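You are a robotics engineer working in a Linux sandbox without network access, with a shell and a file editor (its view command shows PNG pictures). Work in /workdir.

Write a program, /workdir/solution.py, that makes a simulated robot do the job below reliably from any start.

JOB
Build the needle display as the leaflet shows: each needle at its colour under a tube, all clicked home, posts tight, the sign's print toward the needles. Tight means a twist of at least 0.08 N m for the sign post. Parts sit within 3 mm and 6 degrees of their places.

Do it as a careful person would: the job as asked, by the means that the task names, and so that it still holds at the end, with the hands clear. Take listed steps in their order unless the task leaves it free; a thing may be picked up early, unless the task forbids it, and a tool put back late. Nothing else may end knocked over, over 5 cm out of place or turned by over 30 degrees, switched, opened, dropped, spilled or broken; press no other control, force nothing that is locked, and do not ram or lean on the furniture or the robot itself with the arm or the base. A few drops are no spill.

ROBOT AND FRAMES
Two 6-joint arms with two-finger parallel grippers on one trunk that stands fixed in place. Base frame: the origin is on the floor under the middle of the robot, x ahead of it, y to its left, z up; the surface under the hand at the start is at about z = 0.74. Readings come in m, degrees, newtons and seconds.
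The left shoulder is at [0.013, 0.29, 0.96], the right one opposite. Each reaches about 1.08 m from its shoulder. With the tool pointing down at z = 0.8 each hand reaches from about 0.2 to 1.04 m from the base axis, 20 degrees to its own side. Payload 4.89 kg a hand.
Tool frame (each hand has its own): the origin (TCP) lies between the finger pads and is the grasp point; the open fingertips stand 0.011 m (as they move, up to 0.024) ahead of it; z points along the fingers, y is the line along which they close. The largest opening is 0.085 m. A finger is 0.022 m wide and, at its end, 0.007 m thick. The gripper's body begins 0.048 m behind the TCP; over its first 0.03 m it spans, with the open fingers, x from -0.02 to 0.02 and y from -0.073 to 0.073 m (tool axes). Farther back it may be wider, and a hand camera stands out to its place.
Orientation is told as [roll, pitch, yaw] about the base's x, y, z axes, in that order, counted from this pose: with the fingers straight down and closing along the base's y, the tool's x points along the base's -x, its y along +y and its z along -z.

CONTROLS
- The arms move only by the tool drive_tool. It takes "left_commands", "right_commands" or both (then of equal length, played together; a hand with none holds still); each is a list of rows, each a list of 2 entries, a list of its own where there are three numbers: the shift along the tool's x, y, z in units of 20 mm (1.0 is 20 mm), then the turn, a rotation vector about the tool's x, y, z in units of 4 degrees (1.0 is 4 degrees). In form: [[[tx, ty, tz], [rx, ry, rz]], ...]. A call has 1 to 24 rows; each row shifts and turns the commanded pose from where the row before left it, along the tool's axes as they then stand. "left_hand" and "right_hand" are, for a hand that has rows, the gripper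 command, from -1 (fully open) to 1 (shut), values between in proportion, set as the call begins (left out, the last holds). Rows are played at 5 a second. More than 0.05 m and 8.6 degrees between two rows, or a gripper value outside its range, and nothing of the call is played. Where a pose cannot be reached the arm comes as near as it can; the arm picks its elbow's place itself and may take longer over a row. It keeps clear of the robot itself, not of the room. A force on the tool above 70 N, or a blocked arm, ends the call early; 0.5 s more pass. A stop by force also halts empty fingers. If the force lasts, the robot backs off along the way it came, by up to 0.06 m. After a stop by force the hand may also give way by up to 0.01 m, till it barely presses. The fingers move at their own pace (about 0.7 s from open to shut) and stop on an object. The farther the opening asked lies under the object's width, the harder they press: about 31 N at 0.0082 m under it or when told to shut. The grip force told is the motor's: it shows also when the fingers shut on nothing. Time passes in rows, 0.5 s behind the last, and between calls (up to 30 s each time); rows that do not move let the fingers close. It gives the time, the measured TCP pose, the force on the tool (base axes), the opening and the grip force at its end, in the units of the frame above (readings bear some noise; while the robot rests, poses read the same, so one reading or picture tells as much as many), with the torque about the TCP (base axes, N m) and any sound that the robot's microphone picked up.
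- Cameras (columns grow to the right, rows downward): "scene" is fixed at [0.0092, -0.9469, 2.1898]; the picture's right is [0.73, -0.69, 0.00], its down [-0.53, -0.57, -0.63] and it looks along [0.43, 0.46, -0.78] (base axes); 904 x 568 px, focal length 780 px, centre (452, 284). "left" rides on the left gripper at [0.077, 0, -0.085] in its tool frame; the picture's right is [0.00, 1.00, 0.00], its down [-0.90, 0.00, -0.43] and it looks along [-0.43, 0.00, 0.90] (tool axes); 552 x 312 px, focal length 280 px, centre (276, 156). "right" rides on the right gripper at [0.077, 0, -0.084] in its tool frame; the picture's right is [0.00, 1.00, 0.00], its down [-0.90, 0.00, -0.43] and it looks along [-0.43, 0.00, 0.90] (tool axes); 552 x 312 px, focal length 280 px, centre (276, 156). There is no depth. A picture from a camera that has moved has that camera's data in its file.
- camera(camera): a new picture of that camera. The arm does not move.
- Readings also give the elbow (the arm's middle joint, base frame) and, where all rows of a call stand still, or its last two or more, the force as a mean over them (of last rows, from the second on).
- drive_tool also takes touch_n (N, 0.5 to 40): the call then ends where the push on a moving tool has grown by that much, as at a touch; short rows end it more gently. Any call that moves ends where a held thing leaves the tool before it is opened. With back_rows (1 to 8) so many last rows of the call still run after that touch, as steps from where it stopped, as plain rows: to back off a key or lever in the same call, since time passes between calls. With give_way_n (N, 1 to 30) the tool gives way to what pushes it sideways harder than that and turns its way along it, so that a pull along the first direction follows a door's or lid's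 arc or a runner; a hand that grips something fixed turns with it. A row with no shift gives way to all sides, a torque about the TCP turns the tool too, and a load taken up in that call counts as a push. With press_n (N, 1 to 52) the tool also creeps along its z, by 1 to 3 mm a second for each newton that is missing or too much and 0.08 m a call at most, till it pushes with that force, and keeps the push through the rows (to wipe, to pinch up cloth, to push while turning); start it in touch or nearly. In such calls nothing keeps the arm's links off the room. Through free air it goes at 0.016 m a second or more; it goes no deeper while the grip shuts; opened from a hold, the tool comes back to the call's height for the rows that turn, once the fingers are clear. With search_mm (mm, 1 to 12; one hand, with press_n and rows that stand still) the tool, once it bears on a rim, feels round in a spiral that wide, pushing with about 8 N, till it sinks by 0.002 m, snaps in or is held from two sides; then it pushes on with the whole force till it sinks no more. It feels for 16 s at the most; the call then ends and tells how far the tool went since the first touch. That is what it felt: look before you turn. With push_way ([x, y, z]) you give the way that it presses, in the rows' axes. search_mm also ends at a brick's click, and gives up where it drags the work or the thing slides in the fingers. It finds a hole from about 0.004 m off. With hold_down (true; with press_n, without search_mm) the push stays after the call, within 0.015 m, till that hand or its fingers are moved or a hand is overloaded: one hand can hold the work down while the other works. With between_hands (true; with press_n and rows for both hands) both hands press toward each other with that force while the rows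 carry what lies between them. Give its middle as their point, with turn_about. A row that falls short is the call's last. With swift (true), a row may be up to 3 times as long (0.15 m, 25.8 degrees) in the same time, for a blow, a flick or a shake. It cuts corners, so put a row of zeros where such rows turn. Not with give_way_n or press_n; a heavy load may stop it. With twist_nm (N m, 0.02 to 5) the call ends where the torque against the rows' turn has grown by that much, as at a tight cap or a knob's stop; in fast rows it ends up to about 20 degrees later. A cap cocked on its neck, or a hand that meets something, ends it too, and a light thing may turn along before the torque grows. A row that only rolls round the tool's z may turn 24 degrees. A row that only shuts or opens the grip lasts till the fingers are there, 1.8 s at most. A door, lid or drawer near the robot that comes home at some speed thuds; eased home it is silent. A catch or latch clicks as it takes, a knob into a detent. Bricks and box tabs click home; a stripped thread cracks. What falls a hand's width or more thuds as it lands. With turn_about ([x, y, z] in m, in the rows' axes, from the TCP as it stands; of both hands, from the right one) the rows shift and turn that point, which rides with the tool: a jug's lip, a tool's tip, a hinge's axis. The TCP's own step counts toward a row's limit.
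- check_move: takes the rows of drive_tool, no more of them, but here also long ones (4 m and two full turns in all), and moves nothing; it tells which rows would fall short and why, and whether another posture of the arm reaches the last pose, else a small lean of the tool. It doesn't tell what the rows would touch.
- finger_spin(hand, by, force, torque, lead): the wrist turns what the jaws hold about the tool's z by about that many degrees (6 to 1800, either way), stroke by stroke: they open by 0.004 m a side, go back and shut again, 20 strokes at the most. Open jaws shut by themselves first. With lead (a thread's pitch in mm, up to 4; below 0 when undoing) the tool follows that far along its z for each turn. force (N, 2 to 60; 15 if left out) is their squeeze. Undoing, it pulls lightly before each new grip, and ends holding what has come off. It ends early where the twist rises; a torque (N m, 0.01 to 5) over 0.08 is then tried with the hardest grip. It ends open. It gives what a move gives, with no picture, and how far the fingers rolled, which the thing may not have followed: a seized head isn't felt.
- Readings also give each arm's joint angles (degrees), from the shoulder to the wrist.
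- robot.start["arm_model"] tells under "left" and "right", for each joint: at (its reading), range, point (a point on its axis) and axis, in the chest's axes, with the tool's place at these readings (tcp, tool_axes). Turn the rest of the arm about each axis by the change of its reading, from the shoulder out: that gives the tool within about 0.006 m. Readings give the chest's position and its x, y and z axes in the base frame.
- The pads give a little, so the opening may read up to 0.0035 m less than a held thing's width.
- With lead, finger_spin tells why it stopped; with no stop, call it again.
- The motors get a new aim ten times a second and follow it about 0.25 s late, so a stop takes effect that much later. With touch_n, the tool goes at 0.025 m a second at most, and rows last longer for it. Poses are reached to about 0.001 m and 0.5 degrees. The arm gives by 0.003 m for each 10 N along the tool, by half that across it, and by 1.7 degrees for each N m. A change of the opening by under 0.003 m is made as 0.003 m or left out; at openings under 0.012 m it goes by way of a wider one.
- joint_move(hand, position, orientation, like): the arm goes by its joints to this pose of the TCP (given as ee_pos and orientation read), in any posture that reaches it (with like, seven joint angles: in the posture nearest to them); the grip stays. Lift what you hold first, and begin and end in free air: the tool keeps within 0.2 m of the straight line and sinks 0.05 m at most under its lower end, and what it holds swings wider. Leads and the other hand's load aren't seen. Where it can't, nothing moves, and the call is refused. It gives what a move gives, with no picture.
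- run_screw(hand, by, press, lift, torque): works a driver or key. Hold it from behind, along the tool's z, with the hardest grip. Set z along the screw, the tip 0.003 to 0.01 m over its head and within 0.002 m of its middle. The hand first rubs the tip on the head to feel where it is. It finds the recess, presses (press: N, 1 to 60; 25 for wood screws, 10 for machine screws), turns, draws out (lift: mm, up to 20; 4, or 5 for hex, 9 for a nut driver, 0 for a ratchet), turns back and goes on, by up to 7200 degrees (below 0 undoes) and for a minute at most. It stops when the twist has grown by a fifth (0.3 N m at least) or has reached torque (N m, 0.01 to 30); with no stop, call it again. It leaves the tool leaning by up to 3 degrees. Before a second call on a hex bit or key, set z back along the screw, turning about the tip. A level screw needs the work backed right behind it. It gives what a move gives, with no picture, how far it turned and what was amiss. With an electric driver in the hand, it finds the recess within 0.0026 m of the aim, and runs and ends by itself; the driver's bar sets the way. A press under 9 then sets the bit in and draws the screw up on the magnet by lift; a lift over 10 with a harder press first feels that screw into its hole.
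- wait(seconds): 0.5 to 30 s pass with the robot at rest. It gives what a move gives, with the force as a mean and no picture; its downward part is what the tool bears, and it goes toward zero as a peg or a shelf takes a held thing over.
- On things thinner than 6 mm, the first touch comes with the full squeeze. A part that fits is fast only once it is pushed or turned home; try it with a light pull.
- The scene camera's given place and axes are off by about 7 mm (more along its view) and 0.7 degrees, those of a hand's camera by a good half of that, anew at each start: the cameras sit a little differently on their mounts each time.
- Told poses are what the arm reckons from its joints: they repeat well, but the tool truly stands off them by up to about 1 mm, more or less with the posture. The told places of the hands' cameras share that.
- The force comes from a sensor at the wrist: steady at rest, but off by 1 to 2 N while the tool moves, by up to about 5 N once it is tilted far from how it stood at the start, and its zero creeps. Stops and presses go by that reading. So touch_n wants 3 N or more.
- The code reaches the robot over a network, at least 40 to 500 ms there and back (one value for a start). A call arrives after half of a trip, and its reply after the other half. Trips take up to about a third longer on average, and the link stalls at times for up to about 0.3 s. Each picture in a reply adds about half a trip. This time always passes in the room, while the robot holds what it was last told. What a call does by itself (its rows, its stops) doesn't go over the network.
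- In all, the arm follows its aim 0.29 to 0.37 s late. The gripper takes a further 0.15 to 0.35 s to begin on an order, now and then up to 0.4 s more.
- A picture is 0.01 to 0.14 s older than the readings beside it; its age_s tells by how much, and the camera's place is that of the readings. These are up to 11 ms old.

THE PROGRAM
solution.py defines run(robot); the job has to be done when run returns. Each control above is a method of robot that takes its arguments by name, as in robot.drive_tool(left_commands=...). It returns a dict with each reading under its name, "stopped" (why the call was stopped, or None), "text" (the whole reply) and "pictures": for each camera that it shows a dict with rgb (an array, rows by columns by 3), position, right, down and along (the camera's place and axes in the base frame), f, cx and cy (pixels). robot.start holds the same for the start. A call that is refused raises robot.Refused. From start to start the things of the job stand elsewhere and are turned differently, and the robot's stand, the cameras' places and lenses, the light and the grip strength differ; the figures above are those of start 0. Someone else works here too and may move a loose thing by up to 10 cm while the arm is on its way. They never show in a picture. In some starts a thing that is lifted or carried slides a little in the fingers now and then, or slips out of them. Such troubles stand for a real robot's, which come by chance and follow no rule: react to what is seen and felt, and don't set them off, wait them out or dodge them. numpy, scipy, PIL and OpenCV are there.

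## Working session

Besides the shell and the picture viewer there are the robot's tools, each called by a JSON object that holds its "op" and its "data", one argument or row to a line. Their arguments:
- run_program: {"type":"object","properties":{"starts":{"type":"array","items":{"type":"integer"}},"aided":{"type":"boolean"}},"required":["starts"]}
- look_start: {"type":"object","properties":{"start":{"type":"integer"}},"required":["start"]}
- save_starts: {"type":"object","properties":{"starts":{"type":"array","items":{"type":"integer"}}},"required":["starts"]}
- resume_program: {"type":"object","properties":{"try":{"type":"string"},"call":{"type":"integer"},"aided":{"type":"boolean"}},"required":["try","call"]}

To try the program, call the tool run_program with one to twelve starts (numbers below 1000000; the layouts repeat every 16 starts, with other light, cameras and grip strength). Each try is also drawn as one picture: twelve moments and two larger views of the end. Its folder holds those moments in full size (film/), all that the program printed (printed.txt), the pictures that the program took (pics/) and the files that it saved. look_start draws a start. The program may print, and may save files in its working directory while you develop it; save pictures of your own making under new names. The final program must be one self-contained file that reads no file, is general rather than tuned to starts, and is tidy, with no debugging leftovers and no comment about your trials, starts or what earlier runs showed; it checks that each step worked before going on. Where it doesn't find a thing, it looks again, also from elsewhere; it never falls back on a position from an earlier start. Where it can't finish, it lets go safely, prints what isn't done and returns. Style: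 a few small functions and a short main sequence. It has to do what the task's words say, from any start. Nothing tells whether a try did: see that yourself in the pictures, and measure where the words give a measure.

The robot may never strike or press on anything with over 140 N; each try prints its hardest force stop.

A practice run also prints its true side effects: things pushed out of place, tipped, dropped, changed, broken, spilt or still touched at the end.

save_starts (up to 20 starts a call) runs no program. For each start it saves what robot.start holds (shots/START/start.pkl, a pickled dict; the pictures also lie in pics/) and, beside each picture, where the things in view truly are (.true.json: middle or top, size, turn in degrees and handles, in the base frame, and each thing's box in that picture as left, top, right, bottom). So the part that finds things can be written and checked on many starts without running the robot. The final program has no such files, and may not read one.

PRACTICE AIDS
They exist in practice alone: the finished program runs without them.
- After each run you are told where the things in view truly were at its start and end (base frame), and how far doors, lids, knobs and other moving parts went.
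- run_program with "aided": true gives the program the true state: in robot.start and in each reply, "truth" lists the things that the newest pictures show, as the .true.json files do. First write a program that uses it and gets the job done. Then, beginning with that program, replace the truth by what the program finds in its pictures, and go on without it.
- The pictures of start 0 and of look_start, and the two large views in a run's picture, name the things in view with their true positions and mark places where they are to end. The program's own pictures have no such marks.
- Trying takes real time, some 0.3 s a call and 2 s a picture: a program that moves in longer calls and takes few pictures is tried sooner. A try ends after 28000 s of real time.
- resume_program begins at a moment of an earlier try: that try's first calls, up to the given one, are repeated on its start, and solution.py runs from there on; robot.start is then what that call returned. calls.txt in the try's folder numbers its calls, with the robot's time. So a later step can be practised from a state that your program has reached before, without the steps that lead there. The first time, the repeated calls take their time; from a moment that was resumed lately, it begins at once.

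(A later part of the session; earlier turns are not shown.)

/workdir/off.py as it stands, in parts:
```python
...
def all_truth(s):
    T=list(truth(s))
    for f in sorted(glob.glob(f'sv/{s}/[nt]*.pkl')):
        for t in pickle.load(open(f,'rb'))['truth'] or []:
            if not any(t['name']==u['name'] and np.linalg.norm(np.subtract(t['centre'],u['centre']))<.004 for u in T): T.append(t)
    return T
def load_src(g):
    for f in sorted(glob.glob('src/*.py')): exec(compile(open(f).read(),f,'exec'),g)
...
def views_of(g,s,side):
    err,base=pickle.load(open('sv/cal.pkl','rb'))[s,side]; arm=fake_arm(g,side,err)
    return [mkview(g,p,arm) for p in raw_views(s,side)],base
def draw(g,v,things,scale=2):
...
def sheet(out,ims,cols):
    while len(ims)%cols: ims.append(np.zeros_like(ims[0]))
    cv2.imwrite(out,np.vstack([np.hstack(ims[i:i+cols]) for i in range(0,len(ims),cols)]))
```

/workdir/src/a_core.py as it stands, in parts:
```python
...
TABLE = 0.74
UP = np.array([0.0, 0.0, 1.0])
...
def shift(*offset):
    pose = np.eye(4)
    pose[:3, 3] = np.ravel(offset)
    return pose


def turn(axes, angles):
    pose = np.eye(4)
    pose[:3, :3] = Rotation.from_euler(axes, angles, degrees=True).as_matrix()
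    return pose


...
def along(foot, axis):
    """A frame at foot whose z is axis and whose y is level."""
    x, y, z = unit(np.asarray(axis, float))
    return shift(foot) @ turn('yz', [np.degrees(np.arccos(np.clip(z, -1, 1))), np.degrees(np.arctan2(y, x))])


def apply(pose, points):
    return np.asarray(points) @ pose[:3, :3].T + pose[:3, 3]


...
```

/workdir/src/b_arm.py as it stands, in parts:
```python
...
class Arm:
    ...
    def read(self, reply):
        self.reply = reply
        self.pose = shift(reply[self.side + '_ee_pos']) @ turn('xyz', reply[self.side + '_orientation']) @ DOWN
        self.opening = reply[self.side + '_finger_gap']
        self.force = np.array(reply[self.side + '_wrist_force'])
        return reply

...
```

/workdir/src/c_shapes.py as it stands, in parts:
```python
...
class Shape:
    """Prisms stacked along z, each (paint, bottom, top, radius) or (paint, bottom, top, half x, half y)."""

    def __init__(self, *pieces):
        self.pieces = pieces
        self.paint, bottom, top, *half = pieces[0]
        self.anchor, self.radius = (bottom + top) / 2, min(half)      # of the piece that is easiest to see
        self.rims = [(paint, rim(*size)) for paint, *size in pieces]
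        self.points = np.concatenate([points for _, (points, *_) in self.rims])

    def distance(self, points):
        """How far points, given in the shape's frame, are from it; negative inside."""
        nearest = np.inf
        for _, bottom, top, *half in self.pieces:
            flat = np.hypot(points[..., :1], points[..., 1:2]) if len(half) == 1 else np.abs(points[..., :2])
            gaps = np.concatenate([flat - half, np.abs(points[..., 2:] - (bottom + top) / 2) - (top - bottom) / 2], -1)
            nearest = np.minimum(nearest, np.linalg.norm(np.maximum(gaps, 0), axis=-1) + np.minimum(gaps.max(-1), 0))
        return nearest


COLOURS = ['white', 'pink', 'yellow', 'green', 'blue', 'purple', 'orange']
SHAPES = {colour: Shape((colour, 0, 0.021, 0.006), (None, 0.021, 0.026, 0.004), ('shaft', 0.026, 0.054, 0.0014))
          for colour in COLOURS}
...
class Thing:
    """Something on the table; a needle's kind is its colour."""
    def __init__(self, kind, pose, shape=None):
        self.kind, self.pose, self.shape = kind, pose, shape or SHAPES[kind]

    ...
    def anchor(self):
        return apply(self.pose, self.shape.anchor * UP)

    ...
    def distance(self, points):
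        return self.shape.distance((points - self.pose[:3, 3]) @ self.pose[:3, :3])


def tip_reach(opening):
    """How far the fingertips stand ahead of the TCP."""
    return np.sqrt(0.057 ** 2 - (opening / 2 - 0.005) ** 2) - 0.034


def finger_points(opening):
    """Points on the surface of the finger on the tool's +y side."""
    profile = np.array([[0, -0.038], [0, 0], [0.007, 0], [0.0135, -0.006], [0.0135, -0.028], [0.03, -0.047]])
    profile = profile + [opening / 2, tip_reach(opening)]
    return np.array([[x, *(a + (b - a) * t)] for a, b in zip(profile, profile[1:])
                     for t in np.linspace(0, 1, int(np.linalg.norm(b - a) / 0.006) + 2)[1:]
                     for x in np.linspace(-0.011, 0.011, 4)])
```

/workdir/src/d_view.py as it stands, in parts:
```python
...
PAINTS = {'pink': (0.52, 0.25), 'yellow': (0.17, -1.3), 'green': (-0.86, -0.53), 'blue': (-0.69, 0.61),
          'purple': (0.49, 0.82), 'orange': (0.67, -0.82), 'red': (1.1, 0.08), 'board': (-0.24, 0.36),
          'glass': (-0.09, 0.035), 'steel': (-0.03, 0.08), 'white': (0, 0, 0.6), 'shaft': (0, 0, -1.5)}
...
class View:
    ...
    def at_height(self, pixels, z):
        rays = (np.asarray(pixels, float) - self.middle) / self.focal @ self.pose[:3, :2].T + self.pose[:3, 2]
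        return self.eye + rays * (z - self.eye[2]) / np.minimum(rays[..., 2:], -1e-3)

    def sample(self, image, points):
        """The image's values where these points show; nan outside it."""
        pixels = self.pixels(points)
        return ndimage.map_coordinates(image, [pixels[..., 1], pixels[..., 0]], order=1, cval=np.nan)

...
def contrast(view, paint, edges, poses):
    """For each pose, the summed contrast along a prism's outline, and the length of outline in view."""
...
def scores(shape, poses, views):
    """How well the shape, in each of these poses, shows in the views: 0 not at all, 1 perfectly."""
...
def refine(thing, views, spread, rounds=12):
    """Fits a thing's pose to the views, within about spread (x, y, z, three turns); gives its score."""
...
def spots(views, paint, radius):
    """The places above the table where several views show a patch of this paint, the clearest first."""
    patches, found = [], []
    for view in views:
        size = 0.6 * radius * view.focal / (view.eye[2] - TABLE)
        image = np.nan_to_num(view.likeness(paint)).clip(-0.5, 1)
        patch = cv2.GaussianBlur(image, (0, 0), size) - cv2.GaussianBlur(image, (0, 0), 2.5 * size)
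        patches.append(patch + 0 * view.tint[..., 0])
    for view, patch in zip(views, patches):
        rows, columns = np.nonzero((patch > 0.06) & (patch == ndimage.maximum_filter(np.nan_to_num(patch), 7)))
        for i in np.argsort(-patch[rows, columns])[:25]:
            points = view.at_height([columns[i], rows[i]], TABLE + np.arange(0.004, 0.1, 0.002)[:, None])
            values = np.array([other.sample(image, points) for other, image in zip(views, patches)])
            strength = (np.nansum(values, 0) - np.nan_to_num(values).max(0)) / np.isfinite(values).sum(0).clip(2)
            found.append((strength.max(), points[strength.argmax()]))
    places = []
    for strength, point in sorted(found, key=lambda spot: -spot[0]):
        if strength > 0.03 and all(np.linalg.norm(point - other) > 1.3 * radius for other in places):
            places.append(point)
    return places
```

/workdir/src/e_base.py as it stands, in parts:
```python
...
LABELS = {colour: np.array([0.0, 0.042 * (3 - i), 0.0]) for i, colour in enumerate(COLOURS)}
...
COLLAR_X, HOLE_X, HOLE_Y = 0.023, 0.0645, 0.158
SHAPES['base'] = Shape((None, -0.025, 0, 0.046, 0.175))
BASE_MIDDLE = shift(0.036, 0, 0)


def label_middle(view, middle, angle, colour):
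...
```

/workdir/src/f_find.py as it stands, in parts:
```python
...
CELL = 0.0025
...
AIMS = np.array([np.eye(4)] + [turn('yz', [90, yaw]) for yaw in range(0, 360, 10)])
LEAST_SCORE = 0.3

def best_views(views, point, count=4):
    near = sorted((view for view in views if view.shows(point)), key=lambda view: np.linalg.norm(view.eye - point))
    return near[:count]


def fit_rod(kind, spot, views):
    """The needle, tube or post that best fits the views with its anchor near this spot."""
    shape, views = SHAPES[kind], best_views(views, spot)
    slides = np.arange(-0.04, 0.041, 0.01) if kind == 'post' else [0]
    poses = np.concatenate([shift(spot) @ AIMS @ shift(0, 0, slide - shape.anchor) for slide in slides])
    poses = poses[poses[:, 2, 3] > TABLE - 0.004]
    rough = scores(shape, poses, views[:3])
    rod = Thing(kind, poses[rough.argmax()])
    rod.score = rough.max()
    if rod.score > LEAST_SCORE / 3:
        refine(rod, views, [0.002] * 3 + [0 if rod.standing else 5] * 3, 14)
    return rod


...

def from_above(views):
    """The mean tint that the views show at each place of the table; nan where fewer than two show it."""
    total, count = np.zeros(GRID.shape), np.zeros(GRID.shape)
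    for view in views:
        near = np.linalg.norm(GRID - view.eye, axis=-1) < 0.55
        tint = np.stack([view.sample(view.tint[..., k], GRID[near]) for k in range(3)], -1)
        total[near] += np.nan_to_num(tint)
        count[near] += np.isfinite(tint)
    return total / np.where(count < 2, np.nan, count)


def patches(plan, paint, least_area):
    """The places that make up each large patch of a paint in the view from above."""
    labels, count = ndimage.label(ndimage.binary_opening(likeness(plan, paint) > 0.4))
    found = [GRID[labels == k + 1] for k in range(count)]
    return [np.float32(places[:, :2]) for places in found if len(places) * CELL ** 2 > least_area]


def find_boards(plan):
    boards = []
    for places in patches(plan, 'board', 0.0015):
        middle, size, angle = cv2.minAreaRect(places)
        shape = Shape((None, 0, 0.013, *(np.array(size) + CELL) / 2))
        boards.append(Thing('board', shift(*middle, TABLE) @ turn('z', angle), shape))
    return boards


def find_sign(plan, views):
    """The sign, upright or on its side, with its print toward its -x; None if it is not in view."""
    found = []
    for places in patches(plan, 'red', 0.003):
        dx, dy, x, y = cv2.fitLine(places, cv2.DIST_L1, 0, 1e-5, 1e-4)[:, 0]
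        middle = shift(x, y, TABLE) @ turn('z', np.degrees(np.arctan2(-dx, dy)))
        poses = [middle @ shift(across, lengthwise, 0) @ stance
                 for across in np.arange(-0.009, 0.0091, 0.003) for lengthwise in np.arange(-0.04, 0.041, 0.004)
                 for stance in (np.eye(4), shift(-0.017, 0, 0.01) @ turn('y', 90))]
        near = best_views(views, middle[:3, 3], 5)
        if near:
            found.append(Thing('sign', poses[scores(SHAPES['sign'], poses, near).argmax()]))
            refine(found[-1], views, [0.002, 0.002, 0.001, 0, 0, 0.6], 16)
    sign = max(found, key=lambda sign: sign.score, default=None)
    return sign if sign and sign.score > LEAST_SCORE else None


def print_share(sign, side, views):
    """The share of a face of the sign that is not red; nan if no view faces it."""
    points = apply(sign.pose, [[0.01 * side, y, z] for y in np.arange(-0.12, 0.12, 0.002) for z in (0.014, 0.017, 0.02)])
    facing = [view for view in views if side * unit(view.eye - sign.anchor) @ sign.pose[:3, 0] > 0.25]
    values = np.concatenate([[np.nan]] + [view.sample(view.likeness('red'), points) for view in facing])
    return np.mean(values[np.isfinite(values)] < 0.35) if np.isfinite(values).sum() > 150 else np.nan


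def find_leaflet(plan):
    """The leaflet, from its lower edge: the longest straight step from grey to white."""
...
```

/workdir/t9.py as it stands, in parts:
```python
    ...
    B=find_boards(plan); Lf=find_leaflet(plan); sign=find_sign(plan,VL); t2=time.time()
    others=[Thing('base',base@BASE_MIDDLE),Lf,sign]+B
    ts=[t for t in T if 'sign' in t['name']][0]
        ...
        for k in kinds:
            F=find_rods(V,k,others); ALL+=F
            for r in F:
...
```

View /workdir/view/a.png

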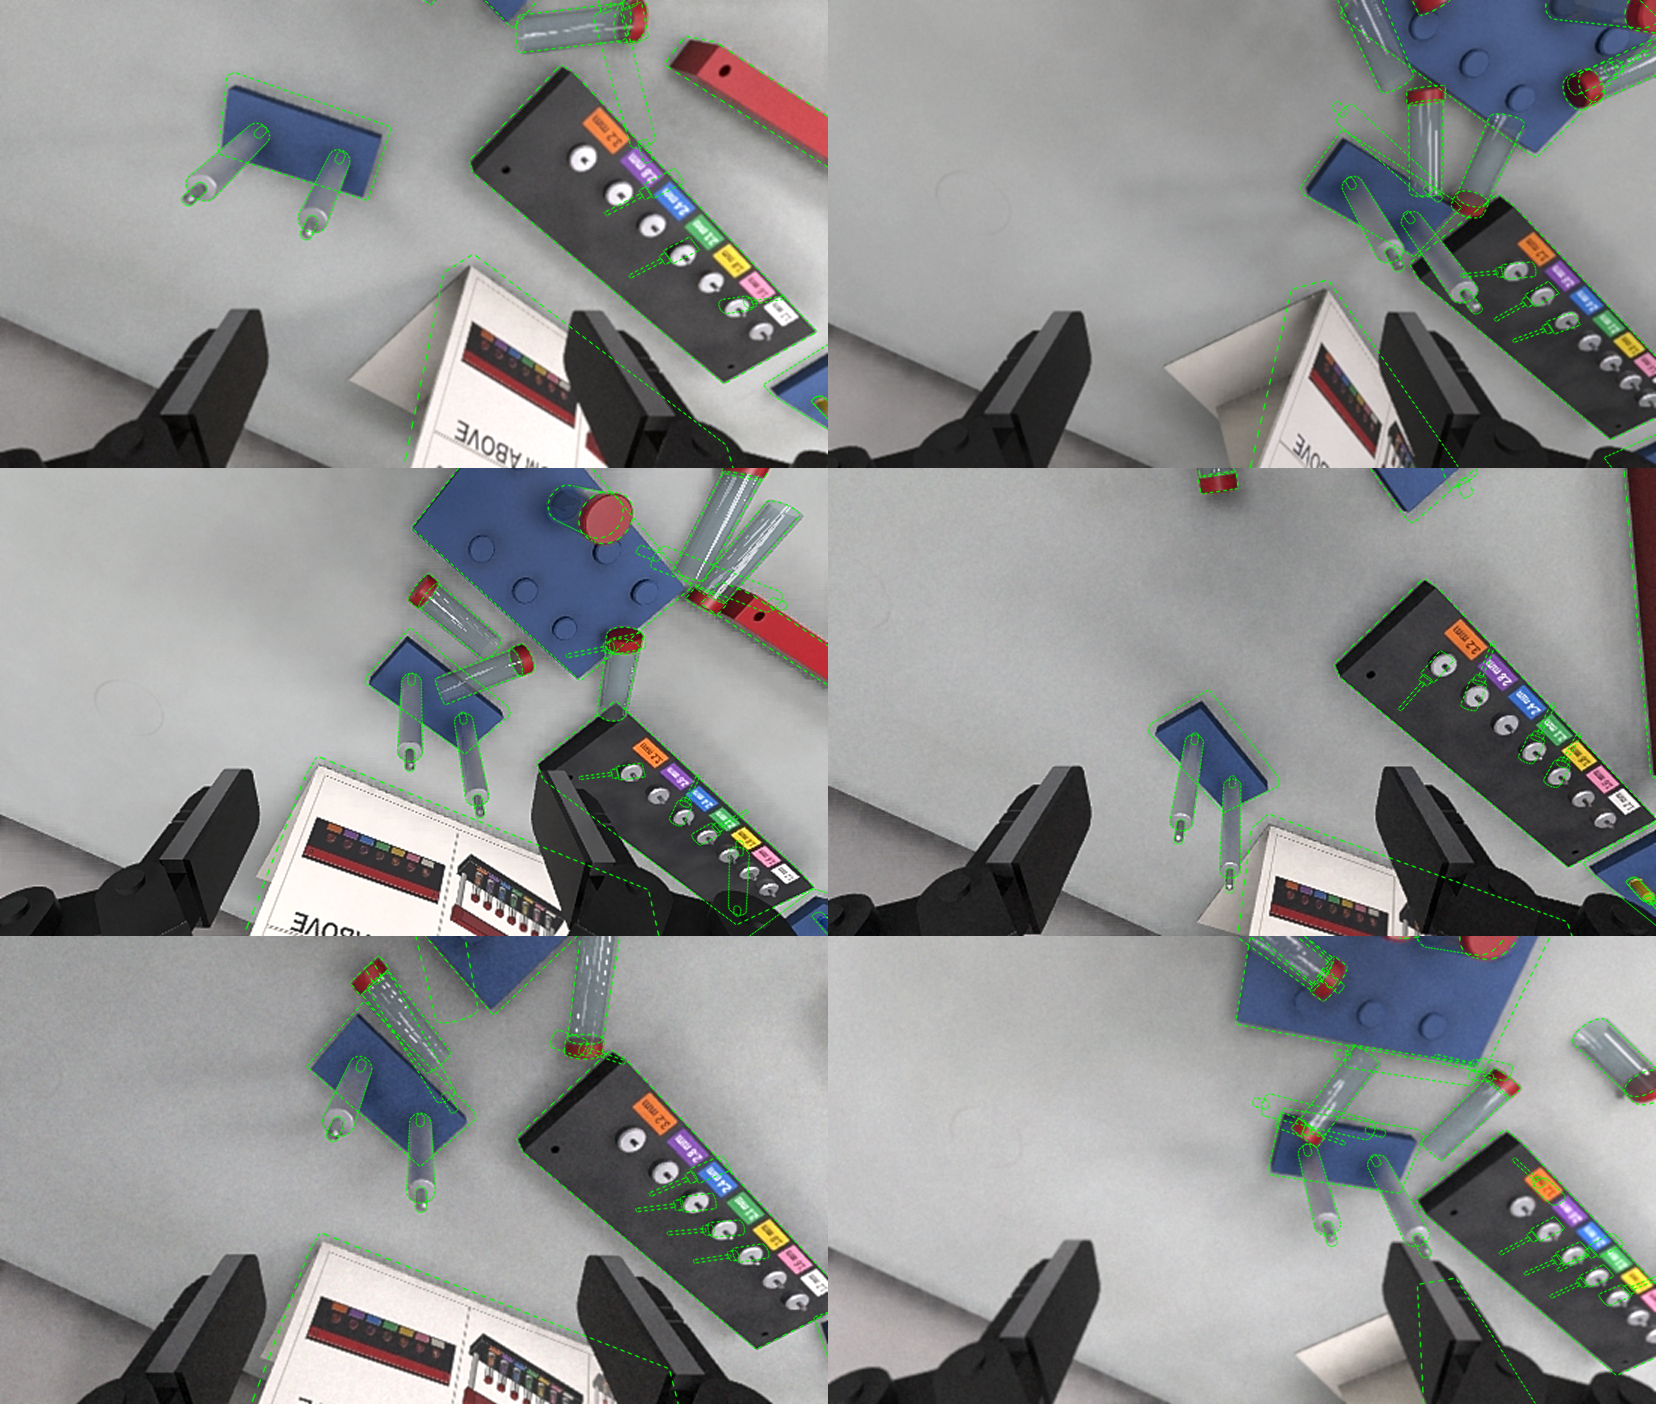

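```bash
cd /workdir && python3 - <<'E'
s=open('src/d_view.py').read()
a=s.index("    for view, patch in zip(views, patches):"); b=s.index("    places = []")
s=s[:a]+'''    for view, patch in zip(views, patches):
        peaks = np.argwhere((patch > 0.06) & (patch == ndimage.maximum_filter(np.nan_to_num(patch), 7)))
        peaks = peaks[np.argsort(-patch[tuple(peaks.T)])[:40]]
        rays = view.at_height(peaks[:, None, ::-1], TABLE + np.arange(0.004, 0.1, 0.002)[:, None])
        values = np.array([other.sample(image, rays) for other, image in zip(views, patches)])
        strengths = (np.nansum(values, 0) - np.nan_to_num(values).max(0)) / np.isfinite(values).sum(0).clip(2)
        found += [(strength.max(), ray[strength.argmax()]) for strength, ray in zip(strengths, rays)]
'''+s[b:]
s=s.replace('''    places = []
    for strength, point in sorted(found, key=lambda spot: -spot[0]):
        if strength > 0.03 and all(np.linalg.norm(point - other) > 1.3 * radius for other in places):
            places.append(point)
''','''    places = np.zeros((0, 3))
    for strength, point in sorted(found, key=lambda spot: -spot[0]):
        if strength > 0.03 and np.all(np.linalg.norm(places - point, axis=1) > 1.3 * radius):
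            places = np.vstack([places, point])
''')
open('src/d_view.py','w').write(s)

s=open('src/c_shapes.py').read()
s=s.replace("Shape((colour, 0, 0.021, 0.006), (None, 0.021, 0.026, 0.004), ('shaft', 0.026, 0.054, 0.0014))","Shape((colour, 0, 0.023, 0.006), ('shaft', 0.026, 0.054, 0.0014))")
s=s.replace("SHAPES = {colour: Shape((colour, 0, 0.023, 0.006), ('shaft', 0.026, 0.054, 0.0014))\n          for colour in COLOURS}","SHAPES = {colour: Shape((colour, 0, 0.023, 0.006), ('shaft', 0.026, 0.054, 0.0014)) for colour in COLOURS}")
s+='''

def hand_spheres(opening):
    """Spheres (x, y, z, radius) in the tool's frame that together cover the gripper and its camera."""
    knuckle = [opening / 2 + 0.021, tip_reach(opening) - 0.055]
    side = [[*point, 0] for point in finger_points(opening)]
    side += [[x, y, z, 0.012] for y, z in np.linspace(knuckle, [0.058, -0.075], 5) for x in (-0.007, 0.007)]
    side += [[0, 0.025, -0.072, 0.024]]
    middle = [[0, 0, -0.072, 0.024], [0.081, 0, -0.1, 0.024], [0.05, 0, -0.11, 0.02],
              [-0.043, 0, -0.095, 0.024], [-0.043, 0, -0.115, 0.024]]
    middle += [[0, 0, z, 0.044] for z in np.arange(-0.11, -0.26, -0.03)]
    return np.concatenate([side, np.array(side) * [1, -1, 1, 1], middle])
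'''
open('src/c_shapes.py','w').write(s)

s=open('src/e_base.py').read()
s=s.replace("SHAPES['base'] = Shape((None, -0.025, 0, 0.046, 0.175))\nBASE_MIDDLE = shift(0.036, 0, 0)\n","""SHAPES['base'] = Shape((None, -0.025, 0, 0.046, 0.175))
SHAPES['collar'] = Shape((None, 0, 0.007, 0.0098), (None, 0.007, 0.016, 0.0021))
COLLARS = {colour: shift(LABELS[colour] + [COLLAR_X, 0, 0]) for colour in COLOURS}
""")
open('src/e_base.py','w').write(s)

s=open('src/f_find.py').read()
a=s.index("def fit_rod"); b=s.index("def from_above")
s=s[:a]+'''def rest(rod):
    """Sets a rod that is close to standing or lying on a known surface exactly onto it; tells if it did."""
    _, _, top, _ = max(rod.shape.pieces, key=lambda piece: piece[2])
    foot, head = apply(rod.pose, [0 * UP, top * UP])
    if rod.standing:
        heights = [TABLE + 0.005] if rod.kind == 'post' else [TABLE, TABLE + 0.012]
    else:
        heights = [TABLE + level + rod.shape.radius for level in (0, 0.012, 0.025)]
    for height in heights:
        if abs(foot[2] - height) < 0.005 and (rod.standing or abs(head[2] - height) < 0.005):
            rod.pose = along([*foot[:2], height], UP if rod.standing else (head - foot) * [1, 1, 0])
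            return True
    return False


def fit_rod(kind, spot, views):
    """The needle, tube or post that best fits the views with its anchor near this spot."""
    shape, views = SHAPES[kind], best_views(views, spot)
    pose = shift(spot - shape.anchor * UP)
    for poses in (lambda: shift(spot) @ AIMS @ shift(-shape.anchor * UP),
                  lambda: [pose @ shift(slide * shape.half_length * UP) for slide in np.linspace(-1, 1, 21)]):
        rough = scores(shape, poses(), views[:3])
        pose = poses()[rough.argmax()]
    rod = Thing(kind, pose)
    if rough.max() > LEAST_SCORE / 3:
        refine(rod, views, [0.002] * 3 + [0 if rod.standing else 5] * 3, 14)
        if rest(rod):
            refine(rod, views, [0.001, 0.001, 0, 0, 0, 0 if rod.standing else 1], 8)
    return rod


def right_colour(rod, views):
    tints = [[view.sample(view.tint[..., k], rod.anchor[None])[0] for k in range(2)]
             for view in best_views(views, rod.anchor)]
    tint = np.median(tints or [[0, 0]], 0)
    return rod.kind == min(COLOURS + ['red', 'board'], key=lambda name: np.linalg.norm(tint - PAINTS[name][:2]))


def find_rods(views, kind, others):
    """All things of a kind that the views show, and that don't run into the others."""
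    shape, found = SHAPES[kind], []

    def free(points, room):
        return np.min([other.distance(points) for other in others + found], 0) > room

    places = spots(views, shape.paint, shape.radius)
    rods = [fit_rod(kind, spot, views) for spot in places[free(places, 0.003)][:3 if kind in COLOURS else 12]]
    for rod in sorted(rods, key=lambda rod: -rod.score):
        if rod.score > LEAST_SCORE and free(rod.anchor, 0.5 * shape.radius) and (
                kind not in COLOURS or right_colour(rod, views)):
            found.append(rod)
    return found


'''+s[b:]
s=s.replace('''    pose = shift(spot - shape.anchor * UP)
    for poses in (lambda: shift(spot) @ AIMS @ shift(-shape.anchor * UP),
                  lambda: [pose @ shift(slide * shape.half_length * UP) for slide in np.linspace(-1, 1, 21)]):
        rough = scores(shape, poses(), views[:3])
        pose = poses()[rough.argmax()]
    rod = Thing(kind, pose)
''','''    aims = shift(spot) @ AIMS @ shift(-shape.anchor * UP)
    aim = aims[scores(shape, aims, views[:3]).argmax()]
    slid = [aim @ shift(slide * shape.half_length * UP) for slide in np.linspace(-1, 1, 21)]
    rough = scores(shape, slid, views[:3])
    rod = Thing(kind, slid[rough.argmax()])
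''')
s=s.replace('''        shape = Shape((None, 0, 0.013, *(np.array(size) + CELL) / 2))
        boards.append(Thing('board', shift(*middle, TABLE) @ turn('z', angle), shape))
''','''        pose, half = shift(*middle, TABLE) @ turn('z', angle), np.array(size) / 2
        boards.append(Thing('board', pose, Shape((None, 0, 0.013, *half))))
        if half.min() > 0.04:
            boards.append(Thing('studs', pose, Shape((None, 0, 0.019, *half - 0.013))))
''')
s=s.replace("LEAST_SCORE = 0.3","LEAST_SCORE = 0.22")
open('src/f_find.py','w').write(s)
s=open('src/c_shapes.py').read()
s=s.replace("        self.anchor, self.radius = (bottom + top) / 2, min(half)      # of the piece that is easiest to see\n","        self.anchor, self.half_length, self.radius = (bottom + top) / 2, (top - bottom) / 2, min(half)\n")
s=s.replace('''    """Prisms stacked along z, each (paint, bottom, top, radius) or (paint, bottom, top, half x, half y)."""''','''    """Prisms stacked along z, each (paint, bottom, top, radius) or (paint, bottom, top, half x, half y).

    The first is the one that is easiest to see; its middle is the shape's anchor.
    """''')
s=s.replace("self.kind, self.pose, self.shape = kind, pose, shape or SHAPES[kind]","self.kind, self.pose, self.shape, self.score = kind, pose, shape or SHAPES[kind], 0.0")
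open('src/c_shapes.py','w').write(s)
E
sed -i "s/others=\[Thing('base',base@BASE_MIDDLE),Lf,sign\]+B/others=[Thing('base',base@shift(.036,0,0)),Lf,sign]+B+[Thing('collar',base@c) for c in COLLARS.values()]/; s/,'boards',\[np.round.*for b in B\]//; s/F=find_rods(V,k,others); ALL+=F/F=find_rods(V,k,[o_ for o_ in others if o_.kind!='studs']+ALL); ALL+=F/; s/^sheet.*/pickle.dump(out,open('sv\/world%s.pkl'%sys.argv[1],'wb'))/" t9.py; (python3 t9.py 0 1 2 3 4 5 6 7 > /tmp/o1 & python3 t9.py 8 9 10 11 12 13 14 15 > /tmp/o2; wait); cat /tmp/o1 /tmp/o2 | sed 's/\.0\b//g'
```

```text
0 sign 0.75 [0.4,-1.5,-0.1] -180.3 [0.   0.78] t 2 0.9
   tube 2.2 0.64[-0.5,1.4,0.2] 0.59[-0.7,1.3,0.2] 0.54[0.1,0.8,0.2] 0.53[-0.9,0.9,0.2] 0.53[-0.2,0.7,0.2] 0.52[-0.8,1.8,0.2] 0.50[-1.4,1.5,0.2]
   sign post 4.1 0.40(-) 0.38[-0.2,1,-0] 0.22(-) 0.22(-)
   needle 5.6 wh0.25(-) pi0.43[-0.3,-0.3,0] ye0.53[-0.3,-0,0] gr0.38[0.2,-1.5,0] bl0.32[0.1,-0.6,0] pu0.37[0.4,-1.1,0] pu0.27(-) or0.51[-0.9,-1.1,0]
1 sign 0.60 (-) -359.8 [0.75  nan] t 1.4 0.9
   tube 2.7 0.64[-0.8,-0.8,0.2] 0.64[-1,-0.1,1.3] 0.63[-0.8,0.1,0.2] 0.61[-0.5,-0.7,0.2] 0.57[-1.3,-0.4,1.5] 0.57[-0.7,-0.8,0.2] 0.44[-1.2,-0.3,0.5] 0.21(-)
   sign post 4.5 0.41(-) 0.39[-1.2,-0.2,-0]
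   needle 6.4 wh0.43[0.1,-1,0] pi0.39[0.5,-1.3,0] ye0.47[-0.6,-0.9,0] gr0.45[-0,-1.8,0] bl0.22[-1.3,-0.4,0] pu0.36[-0.3,-1.4,0] or0.51[-0.2,-1.2,0]
2 sign 0.69 [1.5,-1.2,-0.6] -179.6 [0.05 0.74] t 1.5 0.9
   tube 3.3 0.65[0.3,0.7,0.2] 0.64[0.1,1.4,0.2] 0.60[0.2,1.5,0.2] 0.59[-0.1,0.9,2] 0.54[0.7,1.2,0.2] 0.52[0.1,1.8,2.2] 0.39[-1.1,1.7,0.5] 0.21(-)
   sign post 4.6 0.46(-) 0.42[-0.1,1.2,-0]
   needle 5.3 wh0.35[0.7,-0.6,0] pi0.41[0.2,0,0] ye0.44[0.8,0.4,0] gr0.40[1,-1.5,0] bl0.27[1.3,-0.1,0] pu0.36[0.5,0.1,0] or0.48[0.7,-0.1,0]
3 sign 0.58 [1.4,-0.4,0.2] -0.4 [0.72 0.16] t 1.4 0.9
   tube 1.5 0.69[0.4,0.7,0.2] 0.68[-0.1,1.1,0.2] 0.68[0.1,1.3,0.2] 0.68[-0.4,0.3,0.7] 0.67[0.5,1.1,0.2] 0.61[-0.1,1.1,0.2] 0.53[0.4,-0.2,0.2]
   sign post 3 0.44(-) 0.39[-0.4,0.8,-0] 0.23(-)
   needle 5.7 wh0.35[0.5,1.3,0] pi0.43[0.5,0.6,0] ye0.44[1.1,1.4,0] gr0.37[0.4,0.3,0] bl0.31[1.1,1.2,0] pu0.35[0.5,0.2,0] or0.45[0.9,1.3,0]
4 sign 0.64 (-) -0 [0.69 0.2 ] t 1.4 0.9
   tube 2.3 0.71[-2,-0.7,5.5] 0.70[-1.1,-0.3,4.4] 0.66[-1.1,-0.5,5.7] 0.65[-0.4,-0.2,0.2] 0.59[0.2,-2.1,0.2] 0.49(-) 0.40[-0.8,-1.4,0.5]
   sign post 3.2 0.48[-0.5,0.4,-0] 0.43(-) 0.25(-)
   needle 4.8 wh0.37[-0.2,1.4,0] pi0.46[0.1,1.1,0] ye0.42[-0.1,1.4,0] gr0.44[-0.1,0.9,0] gr0.21(-) bl0.34[-0.1,1.4,0] pu0.39[0.6,0.8,0] or0.45[-0.5,1.5,0]
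5 sign 0.69 (-) -179.6 [0.   0.68] t 1.1 0.9
   tube 2.3 0.69[-0.4,0.4,0.2] 0.63[-1.6,0.5,0.2] 0.61[-0.6,0.2,0.2] 0.61[0.4,-0.1,0.2] 0.59[-0.7,-0.5,0.2] 0.58[0.1,0.1,0.2] 0.27[-0.8,0.3,0.5]
   sign post 2.6 0.45(-) 0.43[-0.7,-0.2,-0]
   needle 5.5 wh0.39[-0.3,-0.3,0] pi0.42[0,0.1,0] ye0.53[0,-0.6,0] gr0.40[-0.5,-0.7,0] bl0.34[0.3,-0.4,0] pu0.38[0.2,-0.6,0] or0.58[0.1,0.1,0]
6 sign 0.76 [1,-1,1.3] -180 [0.   0.66] t 1.3 1
   tube 2.2 0.68[-0.2,0.7,4.6] 0.61[1.3,0.6,0.2] 0.57[0.6,-0.1,0.2] 0.52[-0.1,-0.2,0.2] 0.50[0.2,-0.7,0.2] 0.28(-)
   sign post 3.8 0.42[-0.1,0.8,-0] 0.40(-) 0.31(-)
   needle 5.2 wh0.43[0.7,1.2,0] wh0.20(-) pi0.45[1.4,1.1,0] ye0.47[1,0.7,0] gr0.43[1,-0.2,0] gr0.20(-) bl0.35[1.8,0.3,0] bl0.23(-) pu0.38[1.3,0.5,0] pu0.24(-) or0.51[0.7,0.7,0]
7 sign 0.63 (-) -0.3 [0.73 0.08] t 1.1 1
   tube 1.9 0.60[-0.5,1.6,0.2] 0.56[0.9,0.4,0.2] 0.52[-0.1,0.5,0.2] 0.52[-0.3,0.8,0.2] 0.48[-0.4,1,0.2] 0.40[-0.3,1.4,0.5] 0.34[-0.4,0.8,0.5]
   sign post 2.9 0.41[0.2,1,-0] 0.39(-) 0.21(-)
   needle 6.3 wh0.40[0.1,-1.1,0] wh0.31(-) wh0.26(-) pi0.43[0.9,-1,0] ye0.48[0.3,0,0] gr0.42[0.8,-1.2,0] bl0.32[1.2,-0.4,0] pu0.37[0.8,-1,0] pu0.26(-) or0.51[0.5,-0.9,0]
8 sign 0.62 [-1,-1.1,-0.4] -360.3 [0.78 0.  ] t 1.9 1
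   tube 2.6 0.60[2.2,-1.4,0.2] 0.57[1.7,-1.2,0.2] 0.54[3.1,0.2,0.2] 0.53[1.5,-1.1,0.2] 0.51[3.7,-0.7,2.4] 0.46[2.3,-2.4,0.2] 0.28[1.5,-0.4,0.5]
   sign post 3.8 0.44[2.5,-0.1,-0] 0.40(-) 0.32(-) 0.25(-)
   needle 5.5 wh0.36[-2.9,-1.1,0] pi0.43[-1.8,-0.7,0] ye0.45[-1.9,-0.6,0] gr0.38[-1.9,-1.3,0] bl0.23[-1.2,-0.4,0] pu0.34[-1.8,-0.8,0] or0.47[-1.6,-0.6,0]
9 sign 0.80 [1.2,0.6,1.2] -180.2 [ nan 0.58] t 1.2 0.9
   tube 2.5 0.69[-0.2,1,0.2] 0.67[0.1,1.2,0.1] 0.59[-0.4,0.6,0.2] 0.55[-0.5,1.5,0.2] 0.51[-0.5,0.6,0.2] 0.48[-0.7,1.5,0.5] 0.22(-)
   sign post 3.9 0.40[-0.1,0.4,-0] 0.40(-) 0.21(-)
   needle 5.8 wh0.40[0.9,-0.5,0] pi0.47[1.5,0.1,0] ye0.43[1.1,-0,0] bl0.41[0.9,0.2,0] pu0.41[1.3,-0.9,0] or0.44[0.6,-0.2,0] or0.22(-)
10 sign 0.62 [1.2,0.4,-0.2] -179.7 [0.2  0.72] t 1.2 1.3
   tube 2.4 0.69[1,1,0.2] 0.67[1,1.1,0.2] 0.66[0.4,0.1,0.2] 0.61[1,0.3,0.2] 0.57[0.6,0.6,0.2] 0.57[0.5,0.5,0.2] 0.24(-)
   sign post 3.2 0.47(-) 0.45[-0.3,-0.3,-0] 0.20(-)
   needle 4.9 wh0.34[0.3,0.5,0] wh0.30(-) pi0.43[0.9,0.9,0] ye0.39[0.5,1.1,0] gr0.36[0.6,0.3,0] bl0.28[1.8,0.5,0] pu0.34[0.9,0.5,0] or0.42[0.8,0.3,0] or0.36(-)
11 sign 0.64 [-0.2,-0.5,0.4] -180 [0.   0.83] t 1.5 1.2
   tube 3.1 0.57[-0.1,-0.9,0.2] 0.57[1.3,-0.8,-1.4] 0.56[0.2,-0.8,0.2] 0.56[0.2,-1.1,0.2] 0.51[0.2,-0.6,0.2] 0.33(-) 0.30[0.4,-1,0.5] 0.27[0.7,-0.8,0.5]
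   sign post 2.9 0.43[0.6,-0.9,-0] 0.39(-) 0.31(-) 0.21(-)
   needle 4.8 wh0.31[-1.1,-0,0] wh0.21(-) pi0.47[-0.5,-0.4,0] ye0.37[-0.5,0.1,0] gr0.39[-1.2,-0.1,0] bl0.40[-0.1,-0.4,0] pu0.37[-0.6,-0.5,0] or0.40[-1,-0.1,0]
12 sign 0.68 [-0.1,-1.2,1.2] -360.5 [0.83 0.  ] t 1.4 1.3
   tube 3 0.70[-1.1,-0.5,0.2] 0.56[-0.5,-0.9,0.2] 0.54[-0.9,-0.4,0.2] 0.53[-1.6,-1.1,-0.7] 0.52[-0.6,-1.1,0.2] 0.40[-1.3,-1.7,0.5]
   sign post 3.8 0.42[-1.4,-0.5,-0] 0.40[-0.5,-1.2,-0] 0.33(-) 0.22(-)
   needle 6.3 wh0.38[-0.4,-0.8,0] pi0.42[-1.1,-0.5,0] ye0.47[-1,-0.2,0] gr0.38[-0.4,-0.8,0] bl0.27[0.1,-0.3,0] pu0.34[-1,-0.3,0] pu0.24(-) or0.48[-0.7,-0,0] or0.31(-)
13 sign 0.67 [-0.4,-0.4,0.1] -180.1 [0.   0.79] t 1.1 0.8
   tube 1.9 0.63[2,-1.6,0.2] 0.60[1.5,-0.4,0.2] 0.56[1.9,-0.6,0.2] 0.55[1.5,-0.8,0.2] 0.54[1.7,-0.2,0.2] 0.29[1.7,0.2,0.5] 0.28[1.6,0.2,0.5]
   sign post 4.2 0.45[1.5,-0.8,-0] 0.39(-) 0.31(-)
   needle 5.9 wh0.36[-1.2,-0.5,0] pi0.43[-0.7,-0.8,0] ye0.44[-0.8,-0.2,0] gr0.42[-0.4,-1.9,0] gr0.22(-) bl0.30[-0.3,-0.5,0] pu0.34[-0.3,-1.3,0] pu0.24(-) or0.49[-0.8,-0.7,0]
14 sign 0.65 [0.2,-0,0.5] -0.2 [0.77 0.  ] t 1.6 1.3
   tube 2.2 0.60[-1.2,-0.3,0.2] 0.58[-1.5,-0.6,0.2] 0.56[-0.8,-0.1,0.2] 0.56[-1.6,-0.4,0.2] 0.54[-1.5,-0.7,-3.7] 0.51[-1.2,-0.9,0.2] 0.37[-1.6,-1.3,0.5]
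   sign post 3.5 0.38[-1.8,-1.1,-0] 0.36(-) 0.28(-) 0.24(-) 0.21(-)
   needle 5.4 wh0.34[-0.4,0.4,0] wh0.24(-) pi0.45[0,0.7,0] ye0.38[-0,1.2,0] gr0.42[-0.1,0.1,0] bl0.35[0.3,0.4,0] pu0.37[-0.1,0.9,0] pu0.23(-) or0.42[-0.5,1,0]
15 sign 0.67 [0.6,-0.3,0.4] -360.3 [0.77 0.31] t 1.1 0.9
   tube 1.8 0.60[-0.9,-0.4,0.2] 0.58[-1.5,-0.1,0.2] 0.55[-1.2,-0.7,0.2] 0.54[-1.2,-0.2,0.2] 0.52[-1.7,-0.1,0.2] 0.26(-) 0.26[-1.7,0,0.5]
   sign post 3.6 0.37[-1.8,-0.2,-0] 0.37(-) 0.23(-)
   needle 6 wh0.35[0.2,0.6,0] wh0.31(-) pi0.43[0.3,0.3,0] ye0.41[0.7,0.7,0] gr0.40[1.1,0.1,0] gr0.20(-) bl0.33[0.5,0.8,0] pu0.37[1.3,0.3,0] or0.44[0.4,0.6,0]
```

```bash
cd /workdir && python3 - <<'E'
s=open('src/f_find.py').read()
a=s.index("def rest("); b=s.index("def right_colour")
s=s[:a]+'''def rest(rod):
    """Sets a rod that stands, or lies level, exactly onto the nearest surface; tells if it did."""
    foot, axis = rod.pose[:3, 3], rod.pose[:3, 2]
    if rod.standing:
        heights, axis = TABLE + np.array([0.005] if rod.kind == 'post' else [0, 0.012]), UP
    elif abs(axis[2]) < 0.08:
        heights, axis = TABLE + np.array([0, 0.012, 0.025]) + rod.shape.radius, axis * [1, 1, 0]
    else:
        return False
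    misses = np.abs(heights - (foot[2] if rod.standing else rod.anchor[2]) + 0.001)
    if misses.min() < 0.006:
        rod.pose = along([*foot[:2], heights[misses.argmin()]], axis)
    return misses.min() < 0.006


def slide(thing, views, axis, reach):
    """Moves a thing along one of its axes to where it fits the views best."""
    poses = [thing.pose @ shift(step * np.eye(3)[axis]) for step in np.linspace(-reach, reach, 41)]
    fits = scores(thing.shape, poses, views)
    thing.pose, thing.score = poses[fits.argmax()], fits.max()


def fit_rod(kind, spot, views):
    """The needle, tube or post that best fits the views with its anchor near this spot."""
    shape, views = SHAPES[kind], best_views(views, spot)
    aims = shift(spot) @ AIMS @ shift(-shape.anchor * UP)
    rod = Thing(kind, aims[scores(shape, aims, views[:3]).argmax()])
    slide(rod, views[:3], 2, shape.half_length)
    if rod.score > LEAST_SCORE / 3:
        refine(rod, views, [0.002] * 3 + [0 if rod.standing else 5] * 3, 14)
        if rest(rod):
            refine(rod, views, [0.001, 0.001, 0, 0, 0, 0 if rod.standing else 1], 8)
    return rod


'''+s[b:]
a=s.index("def find_sign("); b=s.index("def print_share")
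s=s[:a]+'''def fit_sign(sign, views):
    refine(sign, views, [0.003, 0.003, 0, 0, 0, 0.8])
    slide(sign, views, 1, 0.04)
    refine(sign, views, [0.001, 0.001, 0, 0, 0, 0.2])
    return sign


def find_sign(plan, views):
    """The sign, upright or on its side, as a list of one or none."""
    found = []
    for places in patches(plan, 'red', 0.003):
        dx, dy, x, y = cv2.fitLine(places, cv2.DIST_L1, 0, 1e-5, 1e-4)[:, 0]
        middle = shift(x, y, TABLE) @ turn('z', np.degrees(np.arctan2(-dx, dy)))
        for stance in (np.eye(4), shift(-0.017, 0, 0.01) @ turn('y', 90)):
            found.append(fit_sign(Thing('sign', middle @ stance), best_views(views, middle[:3, 3], 6)))
    return [sign for sign in sorted(found, key=lambda sign: -sign.score)[:1] if sign.score > 2 * LEAST_SCORE]


'''+s[b:]
s=s.replace('''    rods = [fit_rod(kind, spot, views) for spot in places[free(places, 0.003)][:3 if kind in COLOURS else 12]]
''','''    rods = [fit_rod(kind, spot, views) for spot in places[free(places, 0.003)][:2 if kind in COLOURS[1:] else 12]]
''')
open('src/f_find.py','w').write(s)
E
cat > t13.py <<'E'
from off import *
G=globals(); load_src(G)
LEAST_SCORE=.18
for s in (1,4,5,7,11,13,15):
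    VR,base=views_of(G,s,'right'); VL,_=views_of(G,s,'left'); T=all_truth(s)
    plan=from_above(VR+VL); sign=find_sign(plan,VL+VR)[0]; ts=[t for t in T if 'header' in t['name']][0]
    o=[]
    for r in find_rods(VR,'tube',[sign,Thing('base',base@shift(.036,0,0)),find_leaflet(plan)]):
        V=best_views(VR,r.anchor); d=min(np.linalg.norm(apply(r.pose,[0,0,.0375])-t['centre']) for t in T)
        o.append(('S' if r.standing else 'L')+('' if d<.008 else '?')+'/'.join('%.2f'%(lambda a:a[0][0]/(a[1][0]+20))(np.sum([contrast(v,p,e,r.pose[None]) for v in V],0)) for p,e in r.shape.rims))
    print(s,np.round(1000*(sign.anchor-ts['centre']),1),round(sign.score,2),' '.join(o))
    if s==13:
        F=find_rods(VR,'tube',[sign]); sheet('view/a.png',[draw(G,v,F,1.6) for v in best_views(VR,[f for f in F if f.standing][0].anchor)],2)
E
python3 t13.py
```

```text
1 [ -0.2 -27.7   0. ] 0.58 L0.64/0.65 L0.63/0.65 L0.63/0.64 L0.58/0.70 L0.58/0.59 L0.53/0.61 S0.77/0.12
4 [-1.8 -5.6  0. ] 0.57 L0.65/0.67 L0.54/0.75 L0.65/0.64 L0.62/0.65 L0.63/0.56 L?0.58/0.29 S0.70/0.10 L?0.04/0.46 S?0.12/0.02
5 [-7.5 24.8  0. ] 0.72 L0.65/0.73 L0.56/0.70 L0.52/0.65 L0.57/0.64 L0.63/0.55 L0.55/0.59 S0.83/-0.28 L?0.12/0.25
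7 [1.7 6.9 0. ] 0.57 L0.56/0.64 L0.58/0.54 L0.55/0.48 L0.52/0.52 L0.49/0.47 S0.75/0.06 S0.66/0.02 L?0.10/0.11
11 [-0.1 -0.2  0. ] 0.64 L0.70/0.44 L0.50/0.63 L0.53/0.59 L0.50/0.54 L0.50/0.53 S0.78/-0.18 S0.81/-0.26 L?0.09/0.29
13 [-0.2  0.6  0. ] 0.6 L0.71/0.56 L0.56/0.64 L0.56/0.56 L0.52/0.57 L0.57/0.52 S0.78/-0.21 S0.80/-0.25
15 [-0.5  0.4  0. ] 0.6 L0.58/0.61 L0.61/0.55 L0.60/0.49 L0.56/0.53 L0.47/0.58 L?0.52/0.01 S0.78/-0.27
```

View /workdir/view/a.png

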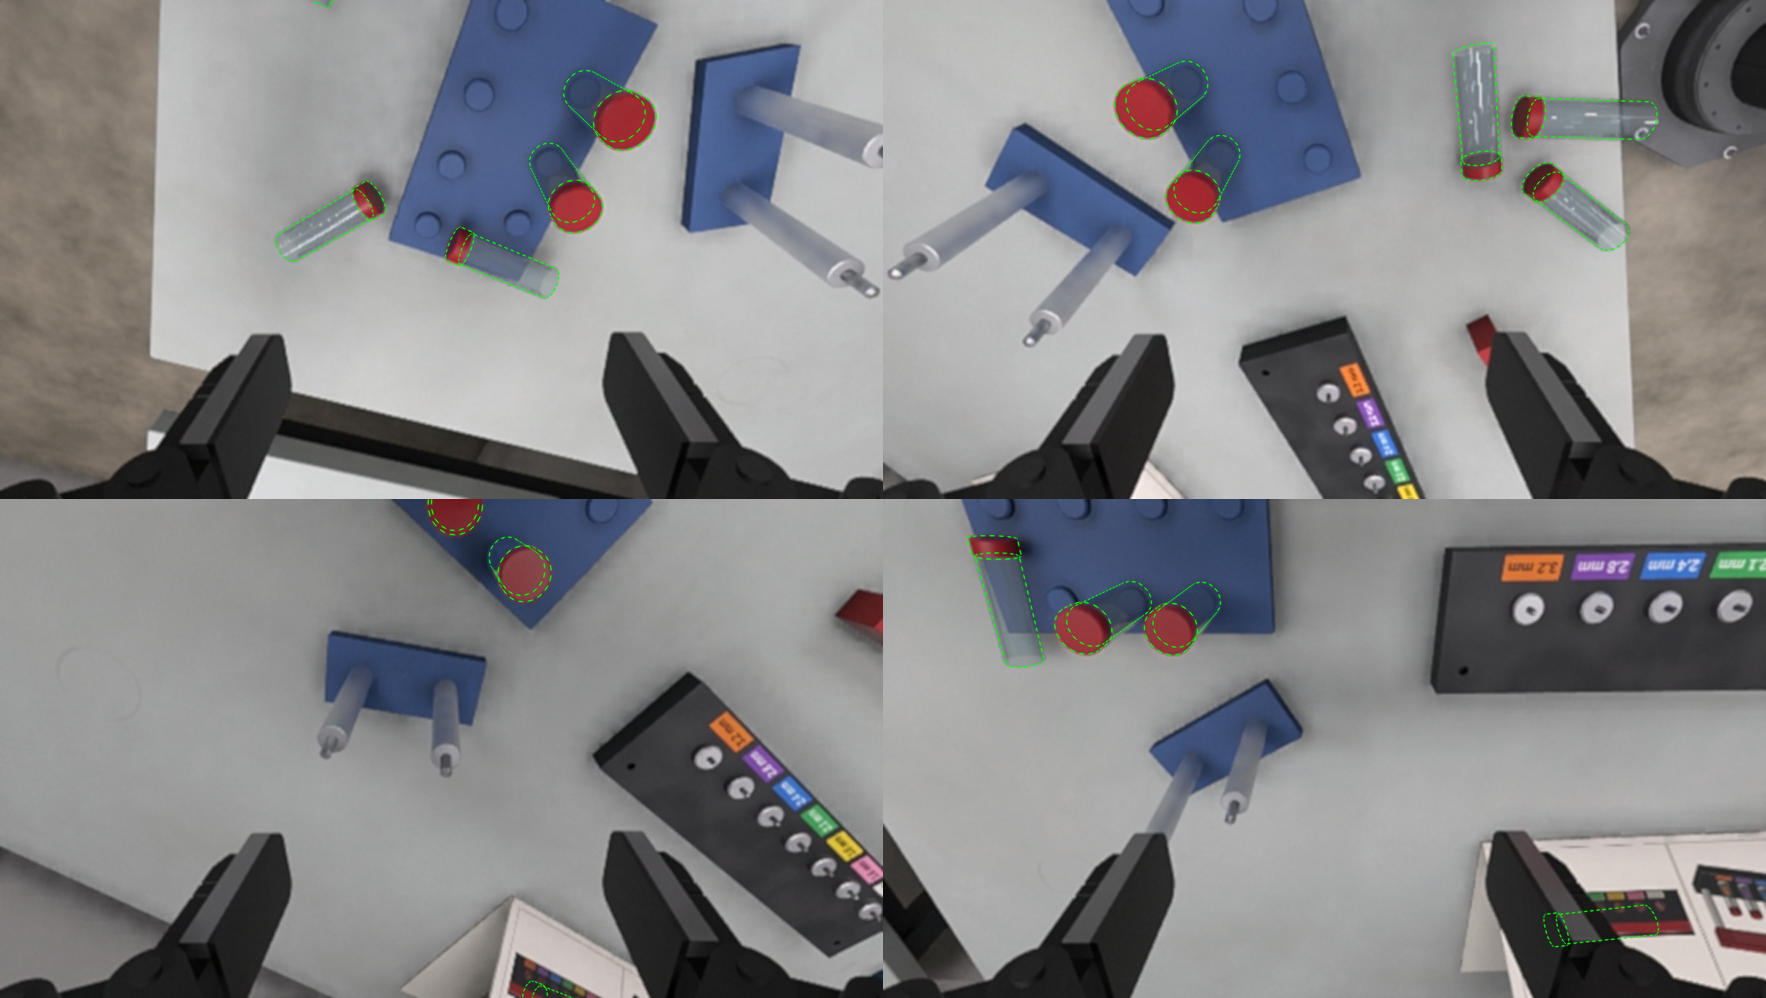

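```bash
cd /workdir && cat > t14.py <<'E'
from off import *
G=globals(); load_src(G)
ims=[]
for s in (1,5):
    VR,base=views_of(G,s,'right'); VL,_=views_of(G,s,'left'); T=all_truth(s)
    plan=from_above(VR+VL); sign=find_sign(plan,VL+VR)[0]; ts=[t for t in T if 'header' in t['name']][0]
    V=best_views(VL+VR,sign.anchor,6)
    print(ts['centre'],sign.anchor,len(V),np.round(scores(sign.shape,[sign.pose@shift(0,d,0) for d in np.arange(-.04,.041,.004)],V),3))
    ims+=[draw(G,v,[sign],1.0) for v in V[:3]]
sheet('view/a.png',ims,3)
E
python3 t14.py
```

```text
[0.62, -0.054, 0.757] [ 0.61984177 -0.08169625  0.757     ] 6 [0.595 0.601 0.607 0.64  0.612 0.604 0.598 0.595 0.589 0.581 0.583 0.574
 0.57  0.565 0.559 0.555 0.554 0.553 0.55  0.551 0.545]
[0.668, 0.134, 0.757] [0.66046054 0.15877481 0.757     ] 5 [0.687 0.687 0.696 0.693 0.69  0.698 0.702 0.707 0.711 0.714 0.721 0.719
 0.725 0.722 0.724 0.726 0.76  0.741 0.715 0.71  0.692]
```

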